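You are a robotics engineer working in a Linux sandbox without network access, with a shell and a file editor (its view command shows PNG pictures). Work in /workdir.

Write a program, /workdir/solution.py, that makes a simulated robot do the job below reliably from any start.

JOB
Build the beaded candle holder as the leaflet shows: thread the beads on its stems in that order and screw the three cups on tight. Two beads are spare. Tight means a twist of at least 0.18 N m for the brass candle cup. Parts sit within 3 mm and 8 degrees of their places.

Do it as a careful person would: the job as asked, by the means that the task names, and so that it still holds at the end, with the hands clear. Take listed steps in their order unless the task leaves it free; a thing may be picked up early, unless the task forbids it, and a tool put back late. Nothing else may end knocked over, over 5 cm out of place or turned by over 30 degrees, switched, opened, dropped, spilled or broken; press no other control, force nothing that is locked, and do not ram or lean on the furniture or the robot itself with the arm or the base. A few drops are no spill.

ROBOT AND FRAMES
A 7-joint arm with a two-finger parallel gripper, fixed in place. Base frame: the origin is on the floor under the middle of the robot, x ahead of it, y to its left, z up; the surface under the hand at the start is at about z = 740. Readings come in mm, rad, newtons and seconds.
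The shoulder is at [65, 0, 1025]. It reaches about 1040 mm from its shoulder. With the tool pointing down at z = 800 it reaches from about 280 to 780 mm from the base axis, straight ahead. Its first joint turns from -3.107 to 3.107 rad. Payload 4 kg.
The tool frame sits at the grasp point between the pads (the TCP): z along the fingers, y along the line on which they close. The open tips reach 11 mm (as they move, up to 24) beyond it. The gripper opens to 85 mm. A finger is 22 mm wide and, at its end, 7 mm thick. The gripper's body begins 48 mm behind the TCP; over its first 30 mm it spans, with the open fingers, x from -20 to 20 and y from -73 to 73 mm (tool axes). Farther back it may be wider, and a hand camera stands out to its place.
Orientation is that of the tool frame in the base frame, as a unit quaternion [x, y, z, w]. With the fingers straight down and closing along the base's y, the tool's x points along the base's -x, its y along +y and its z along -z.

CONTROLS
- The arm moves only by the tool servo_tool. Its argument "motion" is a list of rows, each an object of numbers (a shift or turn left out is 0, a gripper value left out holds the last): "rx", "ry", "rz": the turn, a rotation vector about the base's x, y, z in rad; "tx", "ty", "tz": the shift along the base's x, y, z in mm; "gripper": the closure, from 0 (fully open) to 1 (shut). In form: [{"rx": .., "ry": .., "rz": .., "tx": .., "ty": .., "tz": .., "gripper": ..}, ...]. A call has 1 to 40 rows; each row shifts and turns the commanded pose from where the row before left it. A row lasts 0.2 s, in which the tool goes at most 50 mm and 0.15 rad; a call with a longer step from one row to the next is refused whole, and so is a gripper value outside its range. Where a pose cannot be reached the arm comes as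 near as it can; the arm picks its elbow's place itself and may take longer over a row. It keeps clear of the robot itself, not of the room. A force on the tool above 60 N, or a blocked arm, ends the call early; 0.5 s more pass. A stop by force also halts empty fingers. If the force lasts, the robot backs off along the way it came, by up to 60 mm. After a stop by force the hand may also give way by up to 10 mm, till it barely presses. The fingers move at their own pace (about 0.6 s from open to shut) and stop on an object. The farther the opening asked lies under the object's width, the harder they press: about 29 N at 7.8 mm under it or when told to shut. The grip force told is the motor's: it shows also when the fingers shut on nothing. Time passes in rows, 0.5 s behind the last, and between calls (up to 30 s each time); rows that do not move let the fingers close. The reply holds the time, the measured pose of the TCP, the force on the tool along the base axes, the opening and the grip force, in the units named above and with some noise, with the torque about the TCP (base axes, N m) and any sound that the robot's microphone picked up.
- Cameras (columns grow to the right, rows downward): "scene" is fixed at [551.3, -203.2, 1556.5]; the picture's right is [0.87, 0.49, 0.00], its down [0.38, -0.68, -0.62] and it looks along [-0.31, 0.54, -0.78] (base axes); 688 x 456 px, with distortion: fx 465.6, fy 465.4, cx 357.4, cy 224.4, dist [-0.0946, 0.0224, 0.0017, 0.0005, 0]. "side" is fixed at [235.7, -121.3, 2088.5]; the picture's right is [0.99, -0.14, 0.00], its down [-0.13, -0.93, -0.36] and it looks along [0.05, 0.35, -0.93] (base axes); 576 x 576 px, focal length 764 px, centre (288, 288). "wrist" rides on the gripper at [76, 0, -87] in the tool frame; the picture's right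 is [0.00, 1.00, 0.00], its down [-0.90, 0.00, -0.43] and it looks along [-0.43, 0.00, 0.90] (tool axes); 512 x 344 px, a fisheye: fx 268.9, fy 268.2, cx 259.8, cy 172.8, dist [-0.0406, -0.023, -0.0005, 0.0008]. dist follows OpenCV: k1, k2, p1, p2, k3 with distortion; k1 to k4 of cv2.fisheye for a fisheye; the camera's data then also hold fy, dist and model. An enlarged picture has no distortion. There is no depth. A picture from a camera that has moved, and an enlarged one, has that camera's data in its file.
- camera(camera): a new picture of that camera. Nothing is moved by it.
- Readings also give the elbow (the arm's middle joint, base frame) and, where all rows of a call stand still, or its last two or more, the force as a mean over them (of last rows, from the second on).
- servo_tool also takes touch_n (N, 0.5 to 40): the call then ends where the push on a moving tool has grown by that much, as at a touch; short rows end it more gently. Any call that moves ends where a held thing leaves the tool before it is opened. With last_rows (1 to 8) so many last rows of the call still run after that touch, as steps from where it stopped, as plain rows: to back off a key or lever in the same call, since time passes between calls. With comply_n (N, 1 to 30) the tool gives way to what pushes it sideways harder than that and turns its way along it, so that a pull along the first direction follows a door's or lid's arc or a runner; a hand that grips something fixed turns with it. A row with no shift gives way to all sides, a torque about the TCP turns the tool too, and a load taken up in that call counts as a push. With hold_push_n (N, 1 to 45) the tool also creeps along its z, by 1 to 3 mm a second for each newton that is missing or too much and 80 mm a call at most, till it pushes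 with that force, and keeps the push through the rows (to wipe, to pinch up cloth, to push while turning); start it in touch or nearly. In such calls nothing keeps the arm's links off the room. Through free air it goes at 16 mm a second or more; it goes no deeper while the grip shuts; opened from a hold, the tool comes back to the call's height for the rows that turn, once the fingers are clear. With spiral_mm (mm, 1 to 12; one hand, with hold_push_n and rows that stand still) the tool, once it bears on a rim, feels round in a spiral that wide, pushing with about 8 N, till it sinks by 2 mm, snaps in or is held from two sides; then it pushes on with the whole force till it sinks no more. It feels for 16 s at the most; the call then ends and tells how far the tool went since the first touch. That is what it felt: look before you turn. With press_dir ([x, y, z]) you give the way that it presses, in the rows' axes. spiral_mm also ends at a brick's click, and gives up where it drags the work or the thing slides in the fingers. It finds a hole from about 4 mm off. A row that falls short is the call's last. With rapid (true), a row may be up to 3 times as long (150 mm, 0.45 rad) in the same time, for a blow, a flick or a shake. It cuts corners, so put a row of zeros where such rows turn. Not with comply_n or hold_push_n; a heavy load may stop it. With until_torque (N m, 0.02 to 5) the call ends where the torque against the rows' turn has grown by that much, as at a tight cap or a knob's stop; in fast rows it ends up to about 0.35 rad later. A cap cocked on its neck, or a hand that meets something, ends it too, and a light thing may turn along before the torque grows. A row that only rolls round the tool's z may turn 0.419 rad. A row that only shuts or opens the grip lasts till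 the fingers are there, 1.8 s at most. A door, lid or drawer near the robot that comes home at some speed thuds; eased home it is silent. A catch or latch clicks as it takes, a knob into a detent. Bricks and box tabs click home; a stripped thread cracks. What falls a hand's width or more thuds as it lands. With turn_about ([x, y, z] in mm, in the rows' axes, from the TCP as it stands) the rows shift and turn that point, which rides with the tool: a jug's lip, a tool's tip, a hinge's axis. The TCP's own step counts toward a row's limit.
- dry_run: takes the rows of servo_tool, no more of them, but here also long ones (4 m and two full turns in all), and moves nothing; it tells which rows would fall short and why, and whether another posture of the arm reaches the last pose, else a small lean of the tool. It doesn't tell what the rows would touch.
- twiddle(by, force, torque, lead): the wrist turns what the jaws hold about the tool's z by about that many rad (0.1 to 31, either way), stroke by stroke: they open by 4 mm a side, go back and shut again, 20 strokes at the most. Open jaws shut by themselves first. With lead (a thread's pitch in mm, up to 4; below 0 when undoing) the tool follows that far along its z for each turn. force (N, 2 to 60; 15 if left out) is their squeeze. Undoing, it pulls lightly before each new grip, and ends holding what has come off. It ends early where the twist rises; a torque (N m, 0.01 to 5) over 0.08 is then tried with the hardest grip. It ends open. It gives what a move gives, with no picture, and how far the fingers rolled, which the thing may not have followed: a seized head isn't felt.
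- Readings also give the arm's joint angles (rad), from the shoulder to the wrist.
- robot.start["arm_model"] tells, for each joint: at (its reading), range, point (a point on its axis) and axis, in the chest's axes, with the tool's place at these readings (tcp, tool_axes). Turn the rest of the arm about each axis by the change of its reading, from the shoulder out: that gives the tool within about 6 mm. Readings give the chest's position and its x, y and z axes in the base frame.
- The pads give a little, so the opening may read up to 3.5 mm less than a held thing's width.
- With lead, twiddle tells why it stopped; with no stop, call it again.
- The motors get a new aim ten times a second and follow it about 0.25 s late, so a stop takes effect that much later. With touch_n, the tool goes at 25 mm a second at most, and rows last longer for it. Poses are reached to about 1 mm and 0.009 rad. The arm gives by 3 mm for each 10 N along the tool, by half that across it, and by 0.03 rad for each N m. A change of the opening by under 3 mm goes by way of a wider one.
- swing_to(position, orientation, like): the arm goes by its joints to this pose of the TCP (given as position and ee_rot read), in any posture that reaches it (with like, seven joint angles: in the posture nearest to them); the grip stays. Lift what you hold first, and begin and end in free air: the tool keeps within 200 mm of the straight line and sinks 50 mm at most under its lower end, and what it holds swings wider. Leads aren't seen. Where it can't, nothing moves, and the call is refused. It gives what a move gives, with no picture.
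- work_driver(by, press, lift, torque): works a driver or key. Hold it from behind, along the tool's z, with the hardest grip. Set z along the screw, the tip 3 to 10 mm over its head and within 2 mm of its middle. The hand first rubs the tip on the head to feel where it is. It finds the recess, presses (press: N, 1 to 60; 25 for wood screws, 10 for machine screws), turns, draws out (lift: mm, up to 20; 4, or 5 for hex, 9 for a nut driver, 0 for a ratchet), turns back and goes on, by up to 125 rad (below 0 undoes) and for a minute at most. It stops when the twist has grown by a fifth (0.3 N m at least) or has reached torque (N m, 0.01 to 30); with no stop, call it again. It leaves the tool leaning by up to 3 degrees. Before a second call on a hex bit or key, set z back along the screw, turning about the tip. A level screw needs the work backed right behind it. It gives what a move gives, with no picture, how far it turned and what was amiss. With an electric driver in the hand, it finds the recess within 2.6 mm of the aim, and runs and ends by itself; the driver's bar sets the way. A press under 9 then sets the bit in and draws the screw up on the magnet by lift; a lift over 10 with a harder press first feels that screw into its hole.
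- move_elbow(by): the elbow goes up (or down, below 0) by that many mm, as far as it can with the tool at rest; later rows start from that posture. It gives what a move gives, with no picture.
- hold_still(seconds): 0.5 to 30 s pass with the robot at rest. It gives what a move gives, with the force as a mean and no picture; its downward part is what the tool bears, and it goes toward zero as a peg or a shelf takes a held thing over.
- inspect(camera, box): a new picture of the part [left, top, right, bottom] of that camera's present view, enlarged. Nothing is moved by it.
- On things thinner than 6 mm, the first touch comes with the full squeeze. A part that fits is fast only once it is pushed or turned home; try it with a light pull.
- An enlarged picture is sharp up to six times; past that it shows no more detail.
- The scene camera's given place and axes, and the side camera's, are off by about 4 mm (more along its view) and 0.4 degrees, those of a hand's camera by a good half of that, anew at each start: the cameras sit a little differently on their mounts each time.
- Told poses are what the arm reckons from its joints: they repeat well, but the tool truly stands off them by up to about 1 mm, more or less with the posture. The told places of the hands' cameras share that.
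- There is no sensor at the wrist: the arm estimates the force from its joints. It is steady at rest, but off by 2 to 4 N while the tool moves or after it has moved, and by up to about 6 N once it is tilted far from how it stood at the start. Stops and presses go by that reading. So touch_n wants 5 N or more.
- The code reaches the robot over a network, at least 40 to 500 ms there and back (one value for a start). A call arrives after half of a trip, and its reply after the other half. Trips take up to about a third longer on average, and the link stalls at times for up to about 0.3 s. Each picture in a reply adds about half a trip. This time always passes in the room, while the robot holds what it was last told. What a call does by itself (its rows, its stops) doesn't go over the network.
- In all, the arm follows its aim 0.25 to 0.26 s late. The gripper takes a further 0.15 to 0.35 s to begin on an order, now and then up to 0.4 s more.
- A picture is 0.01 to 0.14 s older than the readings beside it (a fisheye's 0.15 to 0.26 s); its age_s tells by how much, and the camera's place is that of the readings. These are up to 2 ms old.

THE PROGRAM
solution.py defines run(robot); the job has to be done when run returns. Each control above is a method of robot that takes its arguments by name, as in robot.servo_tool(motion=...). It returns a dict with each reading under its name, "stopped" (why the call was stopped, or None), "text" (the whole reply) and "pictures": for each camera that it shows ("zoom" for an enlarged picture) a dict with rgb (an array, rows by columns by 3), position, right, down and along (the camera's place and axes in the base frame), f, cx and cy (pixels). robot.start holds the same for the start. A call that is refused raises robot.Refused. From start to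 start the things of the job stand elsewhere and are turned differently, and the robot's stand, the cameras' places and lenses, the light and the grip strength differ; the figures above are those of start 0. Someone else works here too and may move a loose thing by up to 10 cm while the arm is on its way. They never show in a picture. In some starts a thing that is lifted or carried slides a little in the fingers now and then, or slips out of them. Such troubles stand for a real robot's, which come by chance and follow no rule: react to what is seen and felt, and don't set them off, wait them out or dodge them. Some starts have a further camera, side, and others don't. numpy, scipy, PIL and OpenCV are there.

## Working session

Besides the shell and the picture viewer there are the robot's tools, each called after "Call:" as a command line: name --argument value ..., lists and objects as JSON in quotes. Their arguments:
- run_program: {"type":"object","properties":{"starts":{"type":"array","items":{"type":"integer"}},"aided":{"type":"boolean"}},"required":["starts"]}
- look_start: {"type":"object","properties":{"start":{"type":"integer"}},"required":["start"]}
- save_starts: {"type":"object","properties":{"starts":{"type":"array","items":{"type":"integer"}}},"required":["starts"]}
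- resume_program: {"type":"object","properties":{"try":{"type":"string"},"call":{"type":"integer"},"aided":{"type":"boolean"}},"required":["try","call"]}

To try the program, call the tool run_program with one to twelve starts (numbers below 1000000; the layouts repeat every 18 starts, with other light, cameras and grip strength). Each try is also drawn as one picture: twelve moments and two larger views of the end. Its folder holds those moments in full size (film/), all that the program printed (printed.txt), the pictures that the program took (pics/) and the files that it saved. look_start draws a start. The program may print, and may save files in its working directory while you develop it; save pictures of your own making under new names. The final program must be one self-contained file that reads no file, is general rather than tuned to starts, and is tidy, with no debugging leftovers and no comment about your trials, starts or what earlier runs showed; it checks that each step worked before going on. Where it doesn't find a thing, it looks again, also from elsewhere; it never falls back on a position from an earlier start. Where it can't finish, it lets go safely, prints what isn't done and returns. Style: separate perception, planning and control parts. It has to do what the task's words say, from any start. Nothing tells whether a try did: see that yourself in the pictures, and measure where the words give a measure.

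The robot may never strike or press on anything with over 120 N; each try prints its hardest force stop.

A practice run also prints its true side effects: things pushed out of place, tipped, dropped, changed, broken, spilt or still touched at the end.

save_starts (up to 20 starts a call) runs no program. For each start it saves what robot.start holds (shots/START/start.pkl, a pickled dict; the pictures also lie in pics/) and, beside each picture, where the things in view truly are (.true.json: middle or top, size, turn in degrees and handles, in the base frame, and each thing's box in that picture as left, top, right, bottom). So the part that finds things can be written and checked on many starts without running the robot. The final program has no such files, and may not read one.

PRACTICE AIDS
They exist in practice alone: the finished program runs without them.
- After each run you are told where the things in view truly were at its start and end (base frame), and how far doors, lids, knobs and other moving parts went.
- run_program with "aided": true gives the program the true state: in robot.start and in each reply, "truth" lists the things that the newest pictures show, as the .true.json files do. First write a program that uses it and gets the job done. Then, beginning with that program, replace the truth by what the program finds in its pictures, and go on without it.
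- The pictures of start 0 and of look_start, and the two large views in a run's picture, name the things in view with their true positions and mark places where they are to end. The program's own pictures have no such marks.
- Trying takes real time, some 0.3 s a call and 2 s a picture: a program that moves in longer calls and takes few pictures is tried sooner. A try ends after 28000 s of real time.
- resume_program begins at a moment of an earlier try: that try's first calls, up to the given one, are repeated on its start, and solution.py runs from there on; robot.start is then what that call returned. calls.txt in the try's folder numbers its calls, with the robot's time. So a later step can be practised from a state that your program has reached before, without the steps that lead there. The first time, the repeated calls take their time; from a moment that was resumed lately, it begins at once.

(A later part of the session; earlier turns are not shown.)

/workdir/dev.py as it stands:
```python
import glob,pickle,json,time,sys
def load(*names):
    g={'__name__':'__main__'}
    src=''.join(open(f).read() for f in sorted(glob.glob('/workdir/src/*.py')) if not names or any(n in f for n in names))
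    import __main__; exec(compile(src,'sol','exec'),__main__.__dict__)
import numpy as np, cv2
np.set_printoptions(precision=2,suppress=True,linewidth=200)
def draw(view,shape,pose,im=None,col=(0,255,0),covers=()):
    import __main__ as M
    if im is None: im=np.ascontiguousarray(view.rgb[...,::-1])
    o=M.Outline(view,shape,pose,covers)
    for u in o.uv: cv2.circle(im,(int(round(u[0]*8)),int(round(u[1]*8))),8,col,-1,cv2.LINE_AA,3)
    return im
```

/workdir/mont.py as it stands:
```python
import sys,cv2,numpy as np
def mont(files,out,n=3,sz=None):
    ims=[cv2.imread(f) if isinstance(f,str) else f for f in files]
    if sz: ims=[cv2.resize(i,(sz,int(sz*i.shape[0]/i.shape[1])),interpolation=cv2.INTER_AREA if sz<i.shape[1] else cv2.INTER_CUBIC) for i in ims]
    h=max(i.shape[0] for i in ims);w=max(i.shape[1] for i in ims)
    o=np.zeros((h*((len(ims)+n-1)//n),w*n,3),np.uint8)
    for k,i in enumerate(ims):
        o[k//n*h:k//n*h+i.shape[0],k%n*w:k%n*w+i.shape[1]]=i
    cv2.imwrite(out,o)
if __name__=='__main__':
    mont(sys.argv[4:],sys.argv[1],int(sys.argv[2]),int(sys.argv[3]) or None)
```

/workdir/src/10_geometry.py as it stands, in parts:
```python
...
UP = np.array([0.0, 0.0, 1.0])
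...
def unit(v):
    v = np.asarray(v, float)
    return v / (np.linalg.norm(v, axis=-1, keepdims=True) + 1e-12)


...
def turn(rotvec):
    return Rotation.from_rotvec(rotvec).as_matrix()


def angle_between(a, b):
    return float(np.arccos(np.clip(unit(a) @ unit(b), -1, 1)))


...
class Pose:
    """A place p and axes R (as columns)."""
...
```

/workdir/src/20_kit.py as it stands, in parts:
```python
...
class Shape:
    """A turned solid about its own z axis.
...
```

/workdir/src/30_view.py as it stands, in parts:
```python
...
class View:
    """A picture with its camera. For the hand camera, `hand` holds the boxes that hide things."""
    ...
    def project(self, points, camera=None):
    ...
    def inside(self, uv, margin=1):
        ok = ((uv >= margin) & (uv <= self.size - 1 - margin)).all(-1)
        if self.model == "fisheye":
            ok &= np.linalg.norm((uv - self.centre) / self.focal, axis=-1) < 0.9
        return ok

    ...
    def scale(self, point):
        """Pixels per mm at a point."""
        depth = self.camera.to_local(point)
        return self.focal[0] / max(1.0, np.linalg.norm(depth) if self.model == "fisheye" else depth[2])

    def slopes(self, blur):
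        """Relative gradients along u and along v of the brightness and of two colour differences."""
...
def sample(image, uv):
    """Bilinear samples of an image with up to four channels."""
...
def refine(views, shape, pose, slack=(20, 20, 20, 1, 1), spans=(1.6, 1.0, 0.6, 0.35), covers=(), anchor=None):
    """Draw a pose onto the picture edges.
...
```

View /workdir/v/a.png

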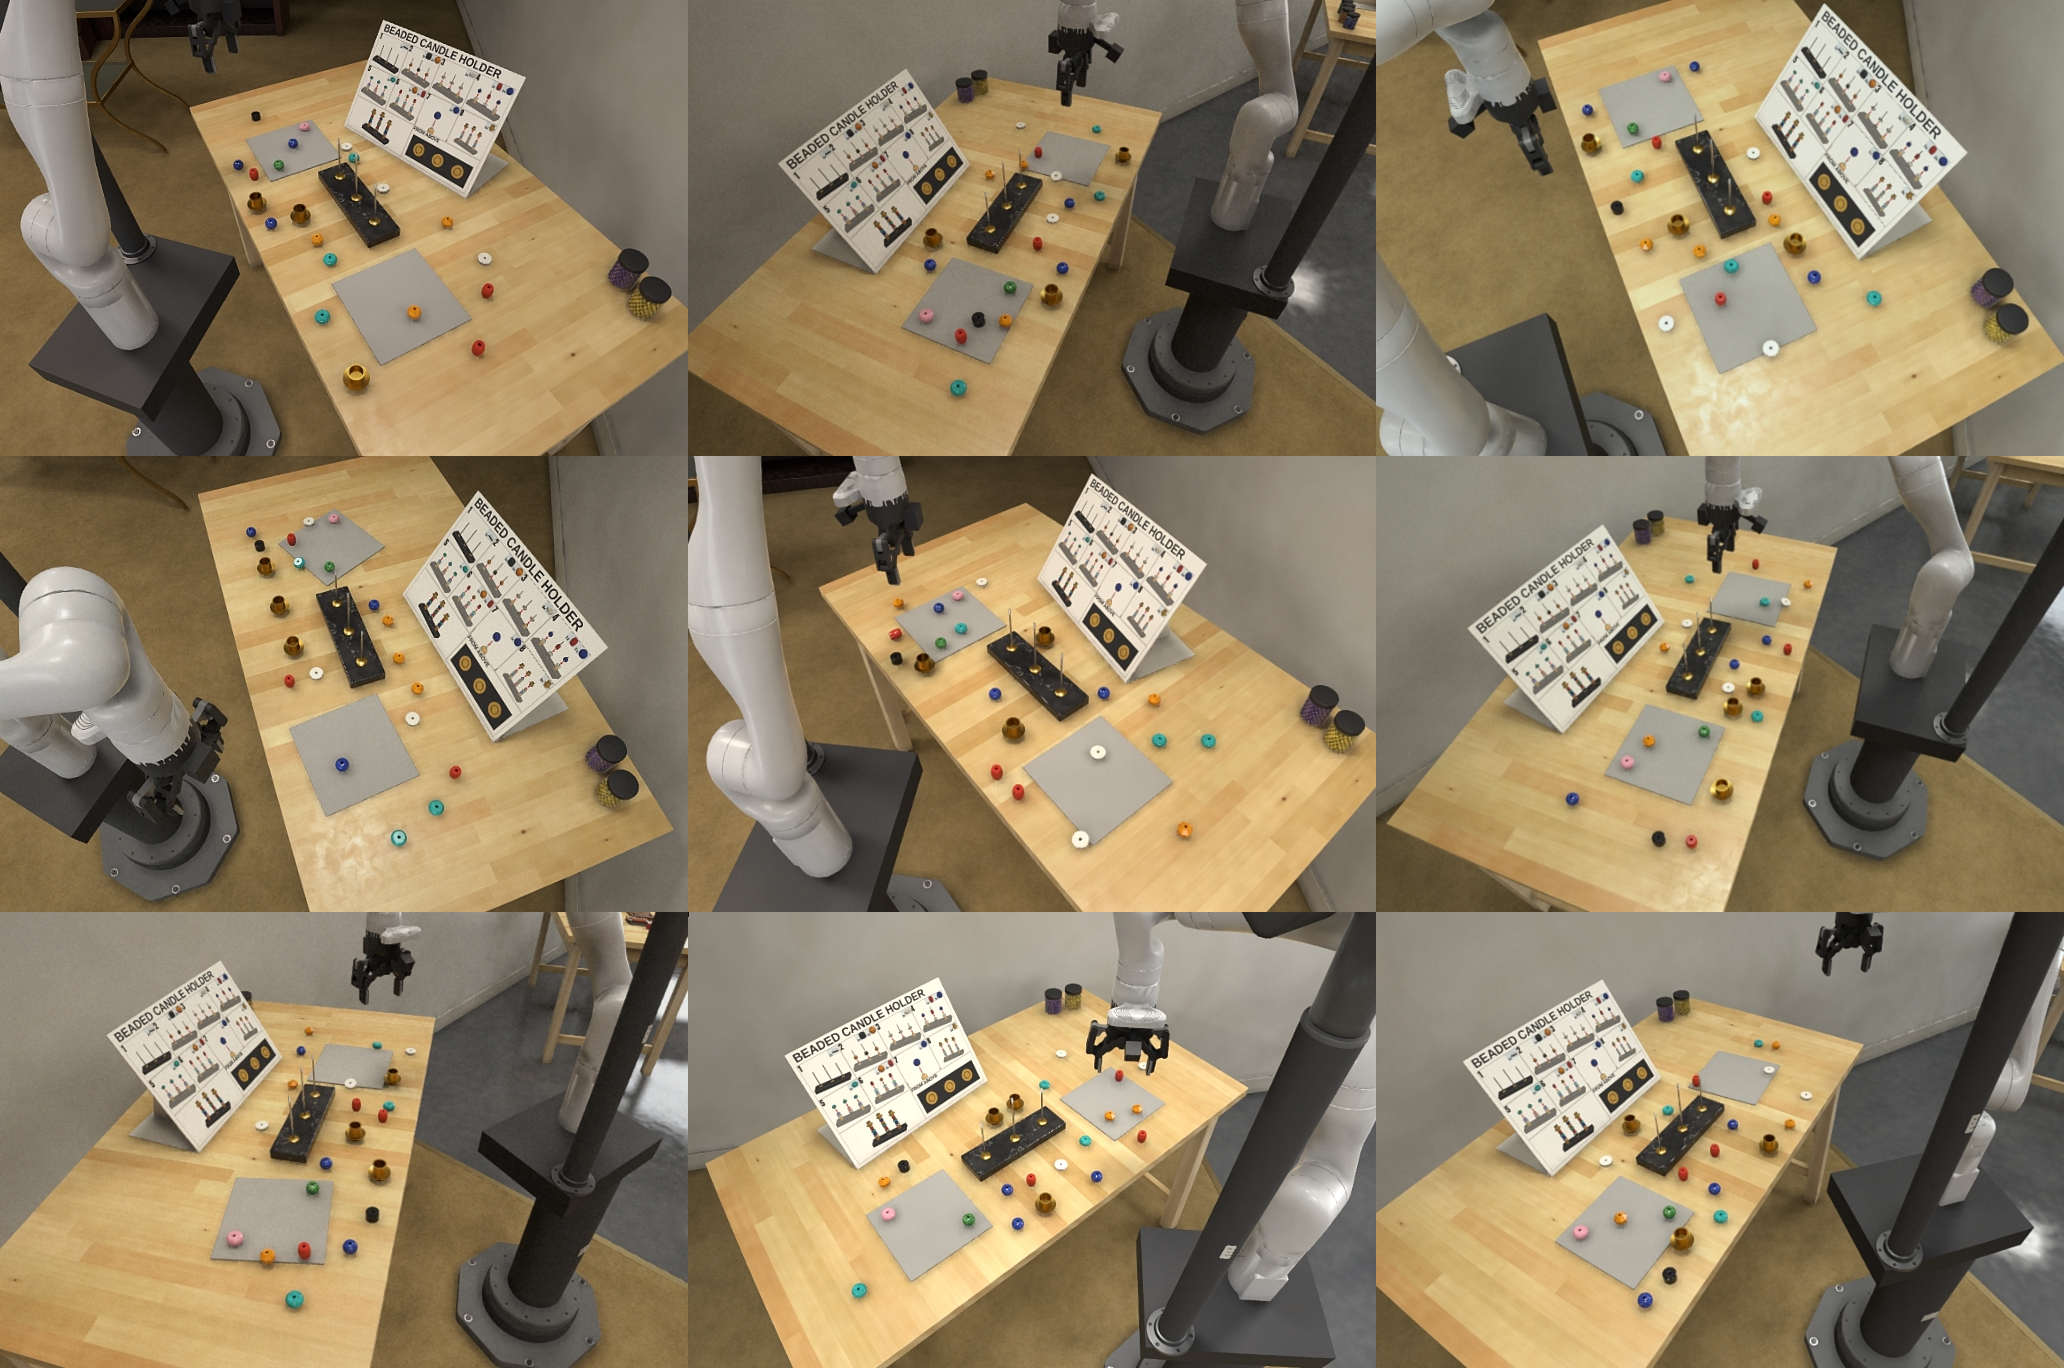

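View /workdir/v/b.png

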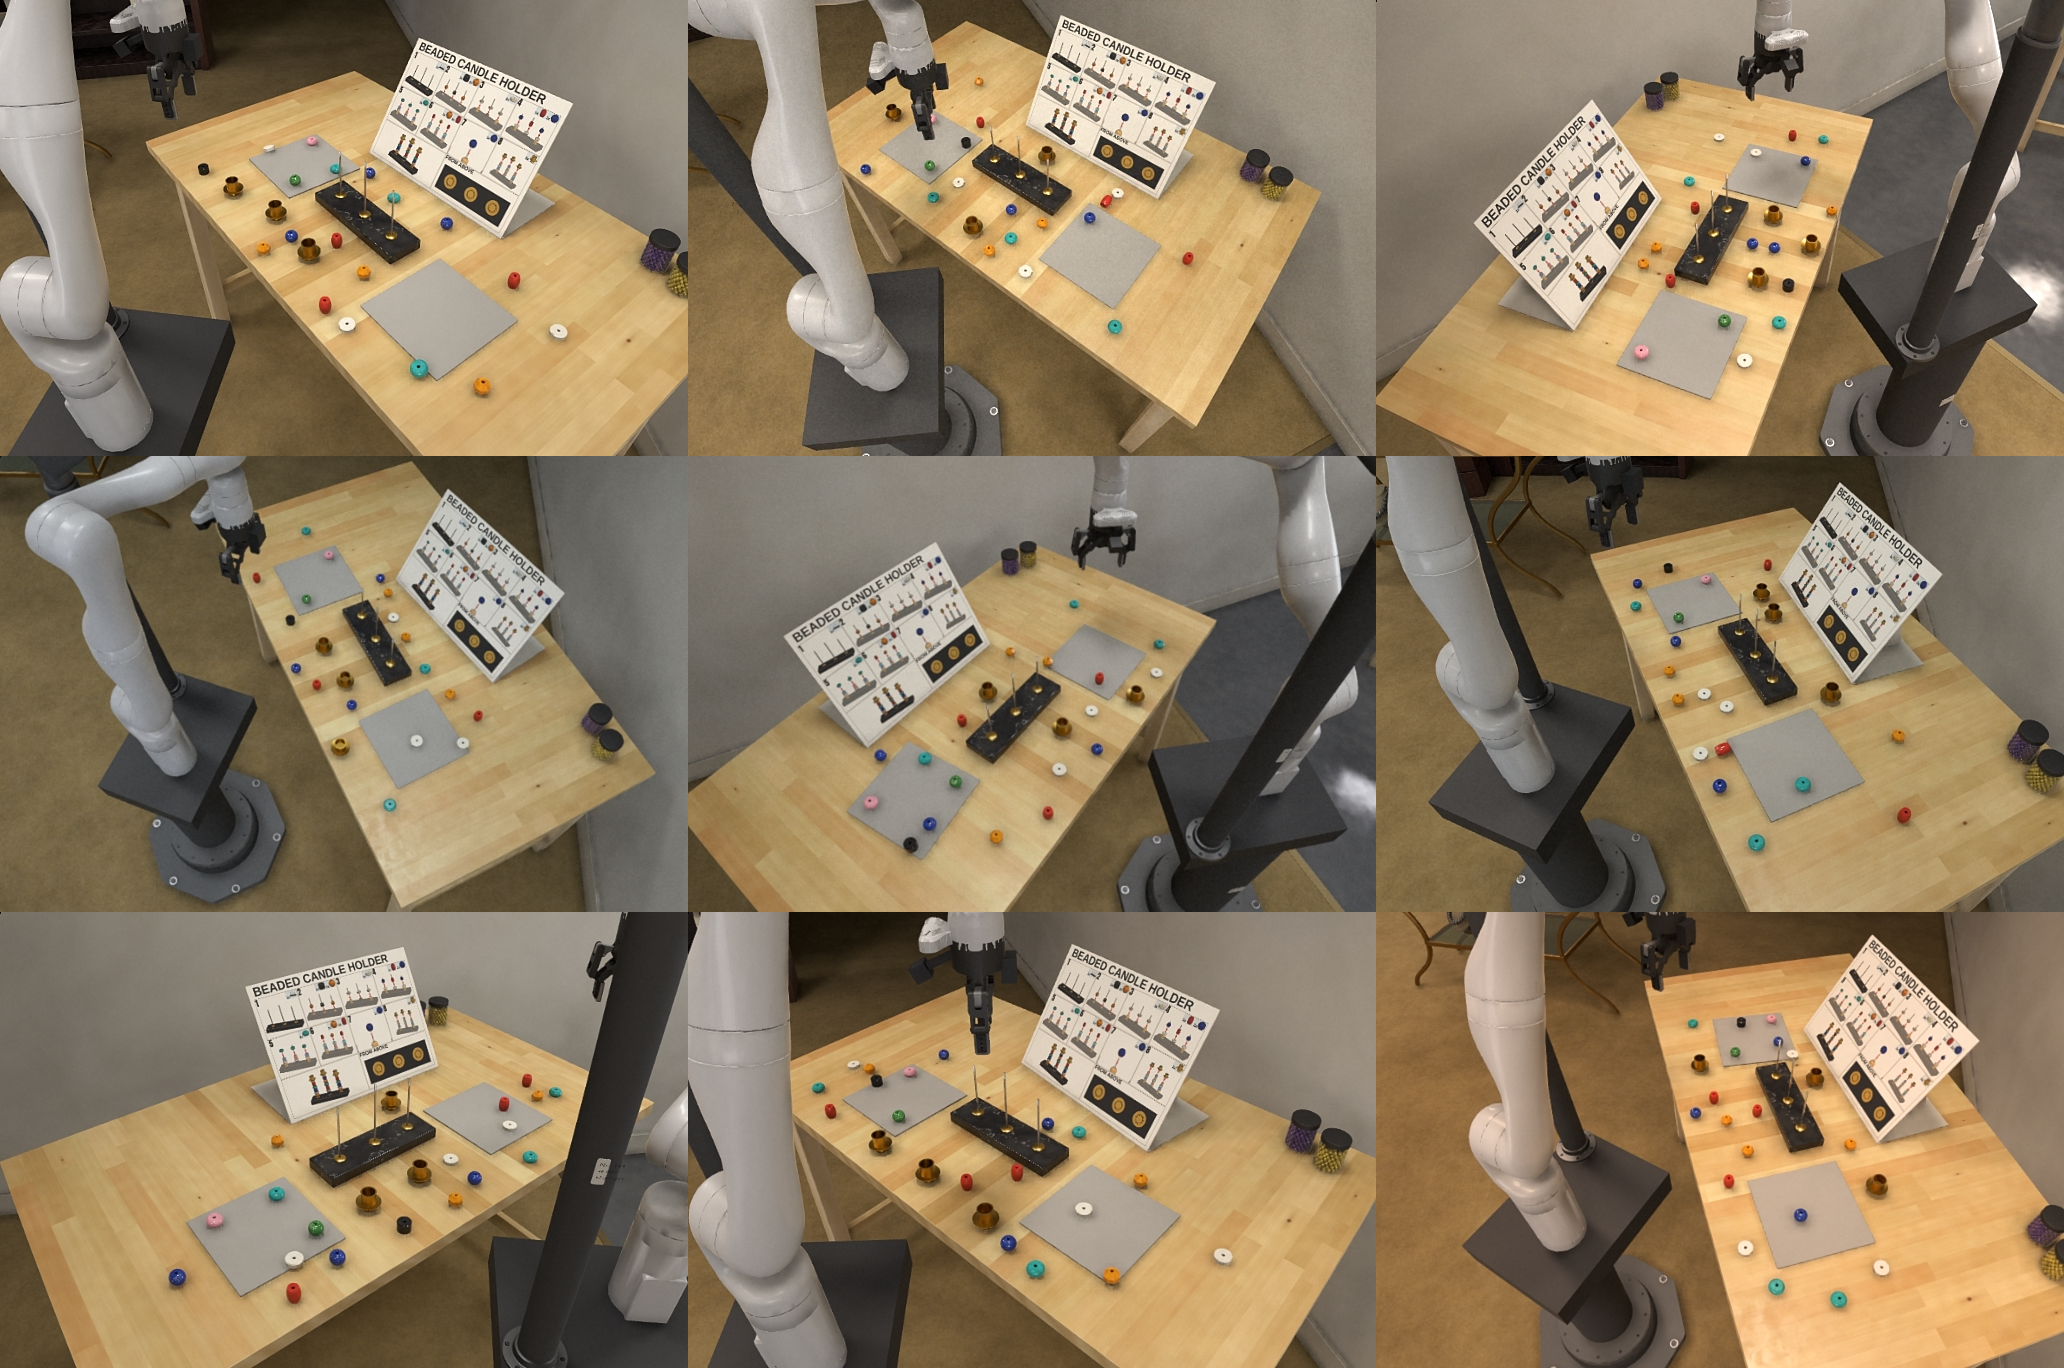

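```bash
cd /workdir && python3 -c "
import pickle,cv2,numpy as np
from mont import mont
L=pickle.load(open('runs/006_start0/log.pkl','rb'))
print(len(L),[list(l) for l in L[:2]])
mont([np.ascontiguousarray(l['z']['rgb'][...,::-1]) for l in L[:8]],'v/a.png',4,512)
for l in L[:8]: print({k:v for k,v in l['z'].items() if k!='rgb'})
L=pickle.load(open('runs/009_start0/log.pkl','rb')); print([l['tag'] for l in L])
"
```

```text
10 [['tag', 'z', 'p', 'R', 'q'], ['tag', 'z', 'p', 'R', 'q']]
{'position': array([ 30. , 616.2, 966.4]), 'right': array([1.    , 0.0049, 0.0085]), 'down': array([ 7.000e-04, -9.005e-01,  4.349e-01]), 'along': array([ 0.0098, -0.4349, -0.9005]), 'f': 713.0, 'cx': 278.0, 'cy': 338.1, 'age_s': 0.189}
{'position': array([ 30.3, 615.6, 907.2]), 'right': array([ 1.    , -0.0037,  0.004 ]), 'down': array([-0.005 , -0.9034,  0.4288]), 'along': array([ 0.002 , -0.4288, -0.9034]), 'f': 1095.0, 'cx': 285.7, 'cy': 219.4, 'age_s': 0.183}
{'position': array([101.4, 566.8, 916.6]), 'right': array([ 0.3454, -0.9385,  0.003 ]), 'down': array([-0.8487, -0.3109,  0.4278]), 'along': array([-0.4007, -0.1503, -0.9038]), 'f': 1098.6, 'cx': 263.7, 'cy': 228.1, 'age_s': 0.182}
{'position': array([-40.4, 566.5, 916.6]), 'right': array([ 0.3432,  0.9393, -0.0011]), 'down': array([ 0.8462, -0.3087,  0.4342]), 'along': array([ 0.4075, -0.15  , -0.9008]), 'f': 1097.5, 'cx': 268.0, 'cy': 277.0, 'age_s': 0.175}
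{'position': array([ 30.8, 581.6, 942.2]), 'right': array([ 1.0e+00, -4.5e-03,  3.0e-04]), 'down': array([-0.0044, -0.9969, -0.0795]), 'along': array([ 7.000e-04,  7.950e-02, -9.969e-01]), 'f': 969.0, 'cx': 281.0, 'cy': -77.1, 'age_s': 0.176}
{'position': array([ 30.2, 728.4, 906.8]), 'right': array([1.    , 0.0037, 0.0015]), 'down': array([ 0.0017, -0.728 ,  0.6855]), 'along': array([ 0.0037, -0.6855, -0.728 ]), 'f': 1063.4, 'cx': 277.2, 'cy': 80.9, 'age_s': 0.194}
{'position': array([ 30.3, 728.4, 905.7]), 'right': array([1.    , 0.0033, 0.0013]), 'down': array([ 0.0016, -0.7275,  0.6861]), 'along': array([ 0.0032, -0.6861, -0.7274]), 'f': 1061.1, 'cx': 277.2, 'cy': 76.7, 'age_s': 0.198}
{'position': array([ 54.3, 783.2, 897.8]), 'right': array([ 1.   , -0.003,  0.004]), 'down': array([-0.004 , -0.9643,  0.2648]), 'along': array([ 0.0031, -0.2648, -0.9643]), 'f': 1535.1, 'cx': 266.5, 'cy': 56.8, 'age_s': 0.184}
['tip', 'tip', 'tip', 'tip', 'tip', 'tip', 'orange', 'orange', 'orange', 'orange', 'blue', 'blue', 'blue', 'blue', 'blue', 'red', 'red', 'red', 'red', 'white', 'white', 'white', 'white', 'white', 'teal', 'teal', 'teal', 'teal', 'teal']
```

View /workdir/v/a.png

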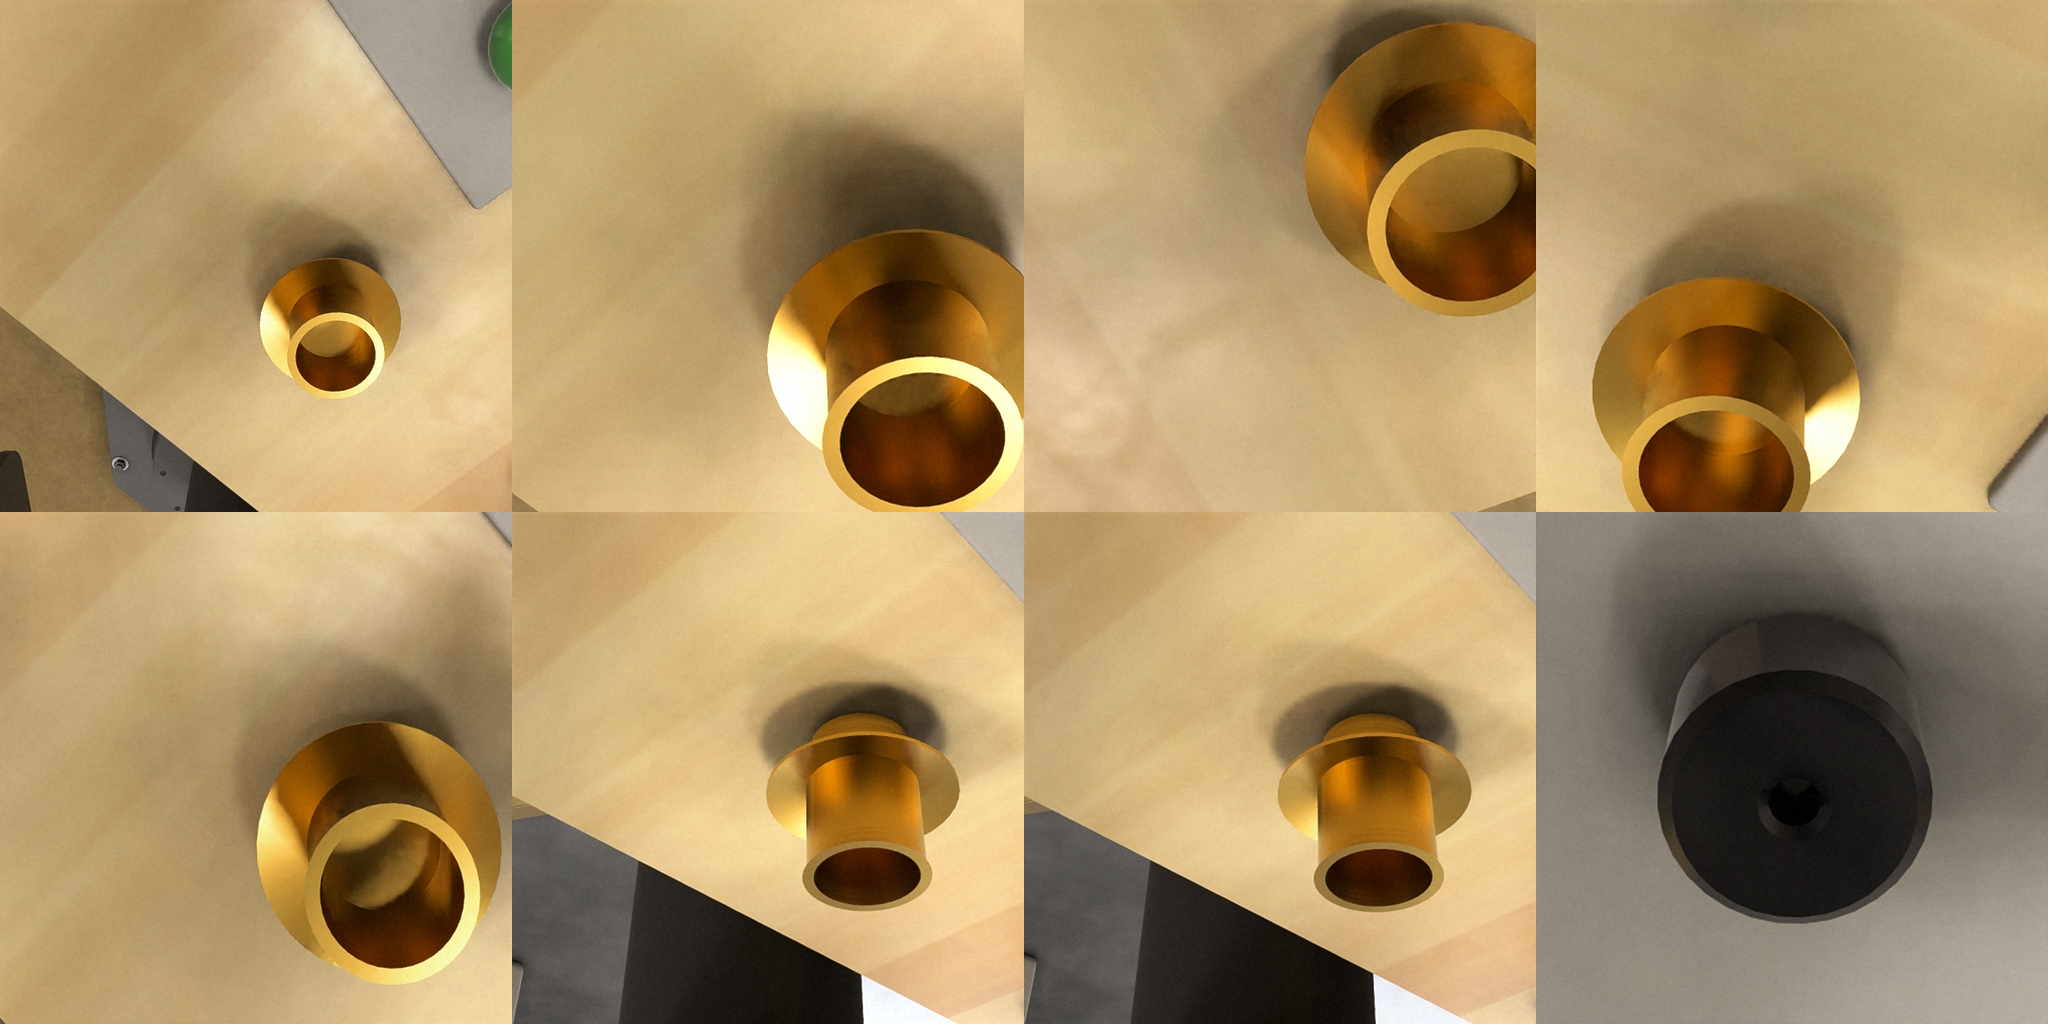

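```bash
cd /workdir && cat > t3.py <<'E'
from dev import *; load()
from mont import mont
L=pickle.load(open('runs/006_start0/log.pkl','rb'))
c=pickle.load(open('cor0.pkl','rb')); cor=Pose(c[:3],turn(c[3:]))
V=[View(l['z'],cor) for l in L[:7]]
a=np.linspace(0,2*np.pi,120,endpoint=False)
def ring(x,y,r,z,blur=1.2,sel=None,views=V):
    P=np.column_stack([x+r*np.cos(a),y+r*np.sin(a),z+0*a]); s=0
    for v in views:
        uv=v.project(P); t=np.roll(uv,-1,0)-np.roll(uv,1,0); n=unit(t[:,::-1]*[1,-1])
        gu,gv=v.slopes(blur); resp=np.linalg.norm(sample(gu,uv)*n[:,:1]+sample(gv,uv)*n[:,1:],axis=1)
        ok=v.inside(uv,3)
        if sel: ok&=(unit(P[:,:2]-[x,y])@unit(v.camera.p[:2]-[x,y]))*sel>0.3
        s+=np.sqrt(resp[ok]).sum()/len(a)
    return s/len(views)
best=max(((ring(x,y,r,778,3.),x,y,r) for x in np.arange(46,60,1.) for y in np.arange(517,530,1.) for r in (11,)))
print(best)
r=minimize(lambda q:-ring(*q,blur=2.4),[best[1],best[2],11,778],method='Nelder-Mead',options=dict(initial_simplex=np.vstack([[best[1],best[2],11,778],[best[1],best[2],11,778]+np.eye(4)*.7])))
r=minimize(lambda q:-ring(*q),r.x,method='Nelder-Mead',options=dict(initial_simplex=np.vstack([r.x,r.x+np.eye(4)*.3])));print(r.x,r.fun)
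x,y=r.x[:2]
rs=np.arange(8,26,.15); zs=np.arange(738,782,.25)
for sel in (0,1,-1):
  M=np.array([[ring(x,y,rr,z,sel=sel) for rr in rs] for z in zs])
  pk=(M==ndimage.maximum_filter(M,(13,7)))
  print(sel,sorted([(round(M[i,j],3),round(rs[j],2),round(zs[i]-740,2)) for i,j in zip(*np.nonzero(pk))],reverse=True)[:9])
E
python3 t3.py | sed 's/np.float[0-9]*//g'
```

```text
((0.41091556793021067), (49.0), (520.0), 11)
[ 49.21 519.58  11.8  777.73] -0.42615391036104006
0 [((0.424), (11.75), (37.75)), ((0.304), (22.85), (15.5)), ((0.288), (14.45), (37.75)), ((0.239), (12.95), (12.75)), ((0.212), (14.3), (8.0)), ((0.202), (12.8), (6.75)), ((0.201), (8.3), (22.5)), ((0.2), (11.45), (-0.75)), ((0.197), (13.7), (21.75))]
1 [((0.161), (11.75), (37.75)), ((0.152), (14.9), (39.5)), ((0.15), (22.7), (15.25)), ((0.113), (13.25), (13.5)), ((0.093), (11.6), (5.75)), ((0.093), (11.3), (-0.75)), ((0.092), (12.2), (6.25)), ((0.091), (8.0), (2.75)), ((0.078), (16.55), (4.25))]
-1 [((0.174), (12.05), (37.25)), ((0.098), (11.45), (15.5)), ((0.097), (8.0), (23.0)), ((0.092), (23.0), (15.25)), ((0.091), (14.6), (37.25)), ((0.088), (13.25), (10.25)), ((0.087), (15.35), (7.25)), ((0.086), (15.65), (34.5)), ((0.082), (14.3), (21.0))]
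```

```bash
cd /workdir && cat > t3.py <<'E'
from dev import *; load()
from mont import mont
L=pickle.load(open('runs/006_start0/log.pkl','rb'))
c=pickle.load(open('cor0.pkl','rb')); cor=Pose(c[:3],turn(c[3:]))
V=[View(l['z'],cor) for l in L[:7]]
C=1
def cup(x):
    return Shape([(2.5,2,0),(2.5,0,0),(x[0],0,0),(x[0],8,0),(x[1],x[2]-1.2,C),(x[1],x[2],C),(x[3],x[4],C),(x[3],36,0),(x[5],38,C),(x[6],38,C),(x[6],x[7],C),(0.01,x[7],0)],48,hollow=True)
x0=np.array([11.8,22.85,15.7,13.2,13,14.45,11.75,15.5])
P=Pose(np.array([49.21,519.58,739.75]))
def ev(x,pr=False):
    s=cup(x); fs=[refine([v],s,P,spans=(1,.6,.35)) for v in V]
    d=np.array([np.linalg.norm(g.pose.p-v.camera.p)-np.linalg.norm(P.p-v.camera.p) for g,v in zip(fs,V)])
    if pr:
        print(x,'depth',d,'sup',np.array([g.support for g in fs]),'tilt',np.array([angle_between(g.pose.axis,UP)*57.3 for g in fs]))
        ims=[]
        for v,g in list(zip(V,fs))[:6]:
            im=draw(v,s,g.pose); u=v.project(g.pose.p+UP*22); h=int(32*v.scale(g.pose.p)); 
            ims.append(cv2.resize(cv2.getRectSubPix(im,(2*h,2*h),tuple(map(float,u))),(600,600),interpolation=cv2.INTER_CUBIC))
        mont(ims,'v/a.png',3)
    return -np.mean([g.support for g in fs])+.02*d.mean()**2
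ev(x0,True)
r=minimize(ev,x0,method='Nelder-Mead',options=dict(maxfev=120,initial_simplex=np.vstack([x0,x0+np.eye(len(x0))*.25])))
ev(r.x,True)
E
time python3 t3.py | sed 's/np.float[0-9]*//g'
```

```text
[11.8  22.85 15.7  13.2  13.   14.45 11.75 15.5 ] depth [-0.32 -0.16 -0.11 -0.44  0.46  1.78  1.56] sup [0.83 0.73 0.8  0.72 0.77 0.78 0.77] tilt [0.46 0.51 0.19 0.72 0.38 0.27 0.2 ]
[11.65 22.81 16.01 13.32 13.4  14.43 11.79 15.29] depth [-0.55 -0.65 -0.62 -0.44  0.19 -0.1  -0.2 ] sup [0.85 0.78 0.82 0.77 0.8  0.85 0.85] tilt [0.23 0.23 0.26 0.5  0.22 0.19 0.25]
real	0m13.320s
user	0m13.396s
sys	0m0.074s
```

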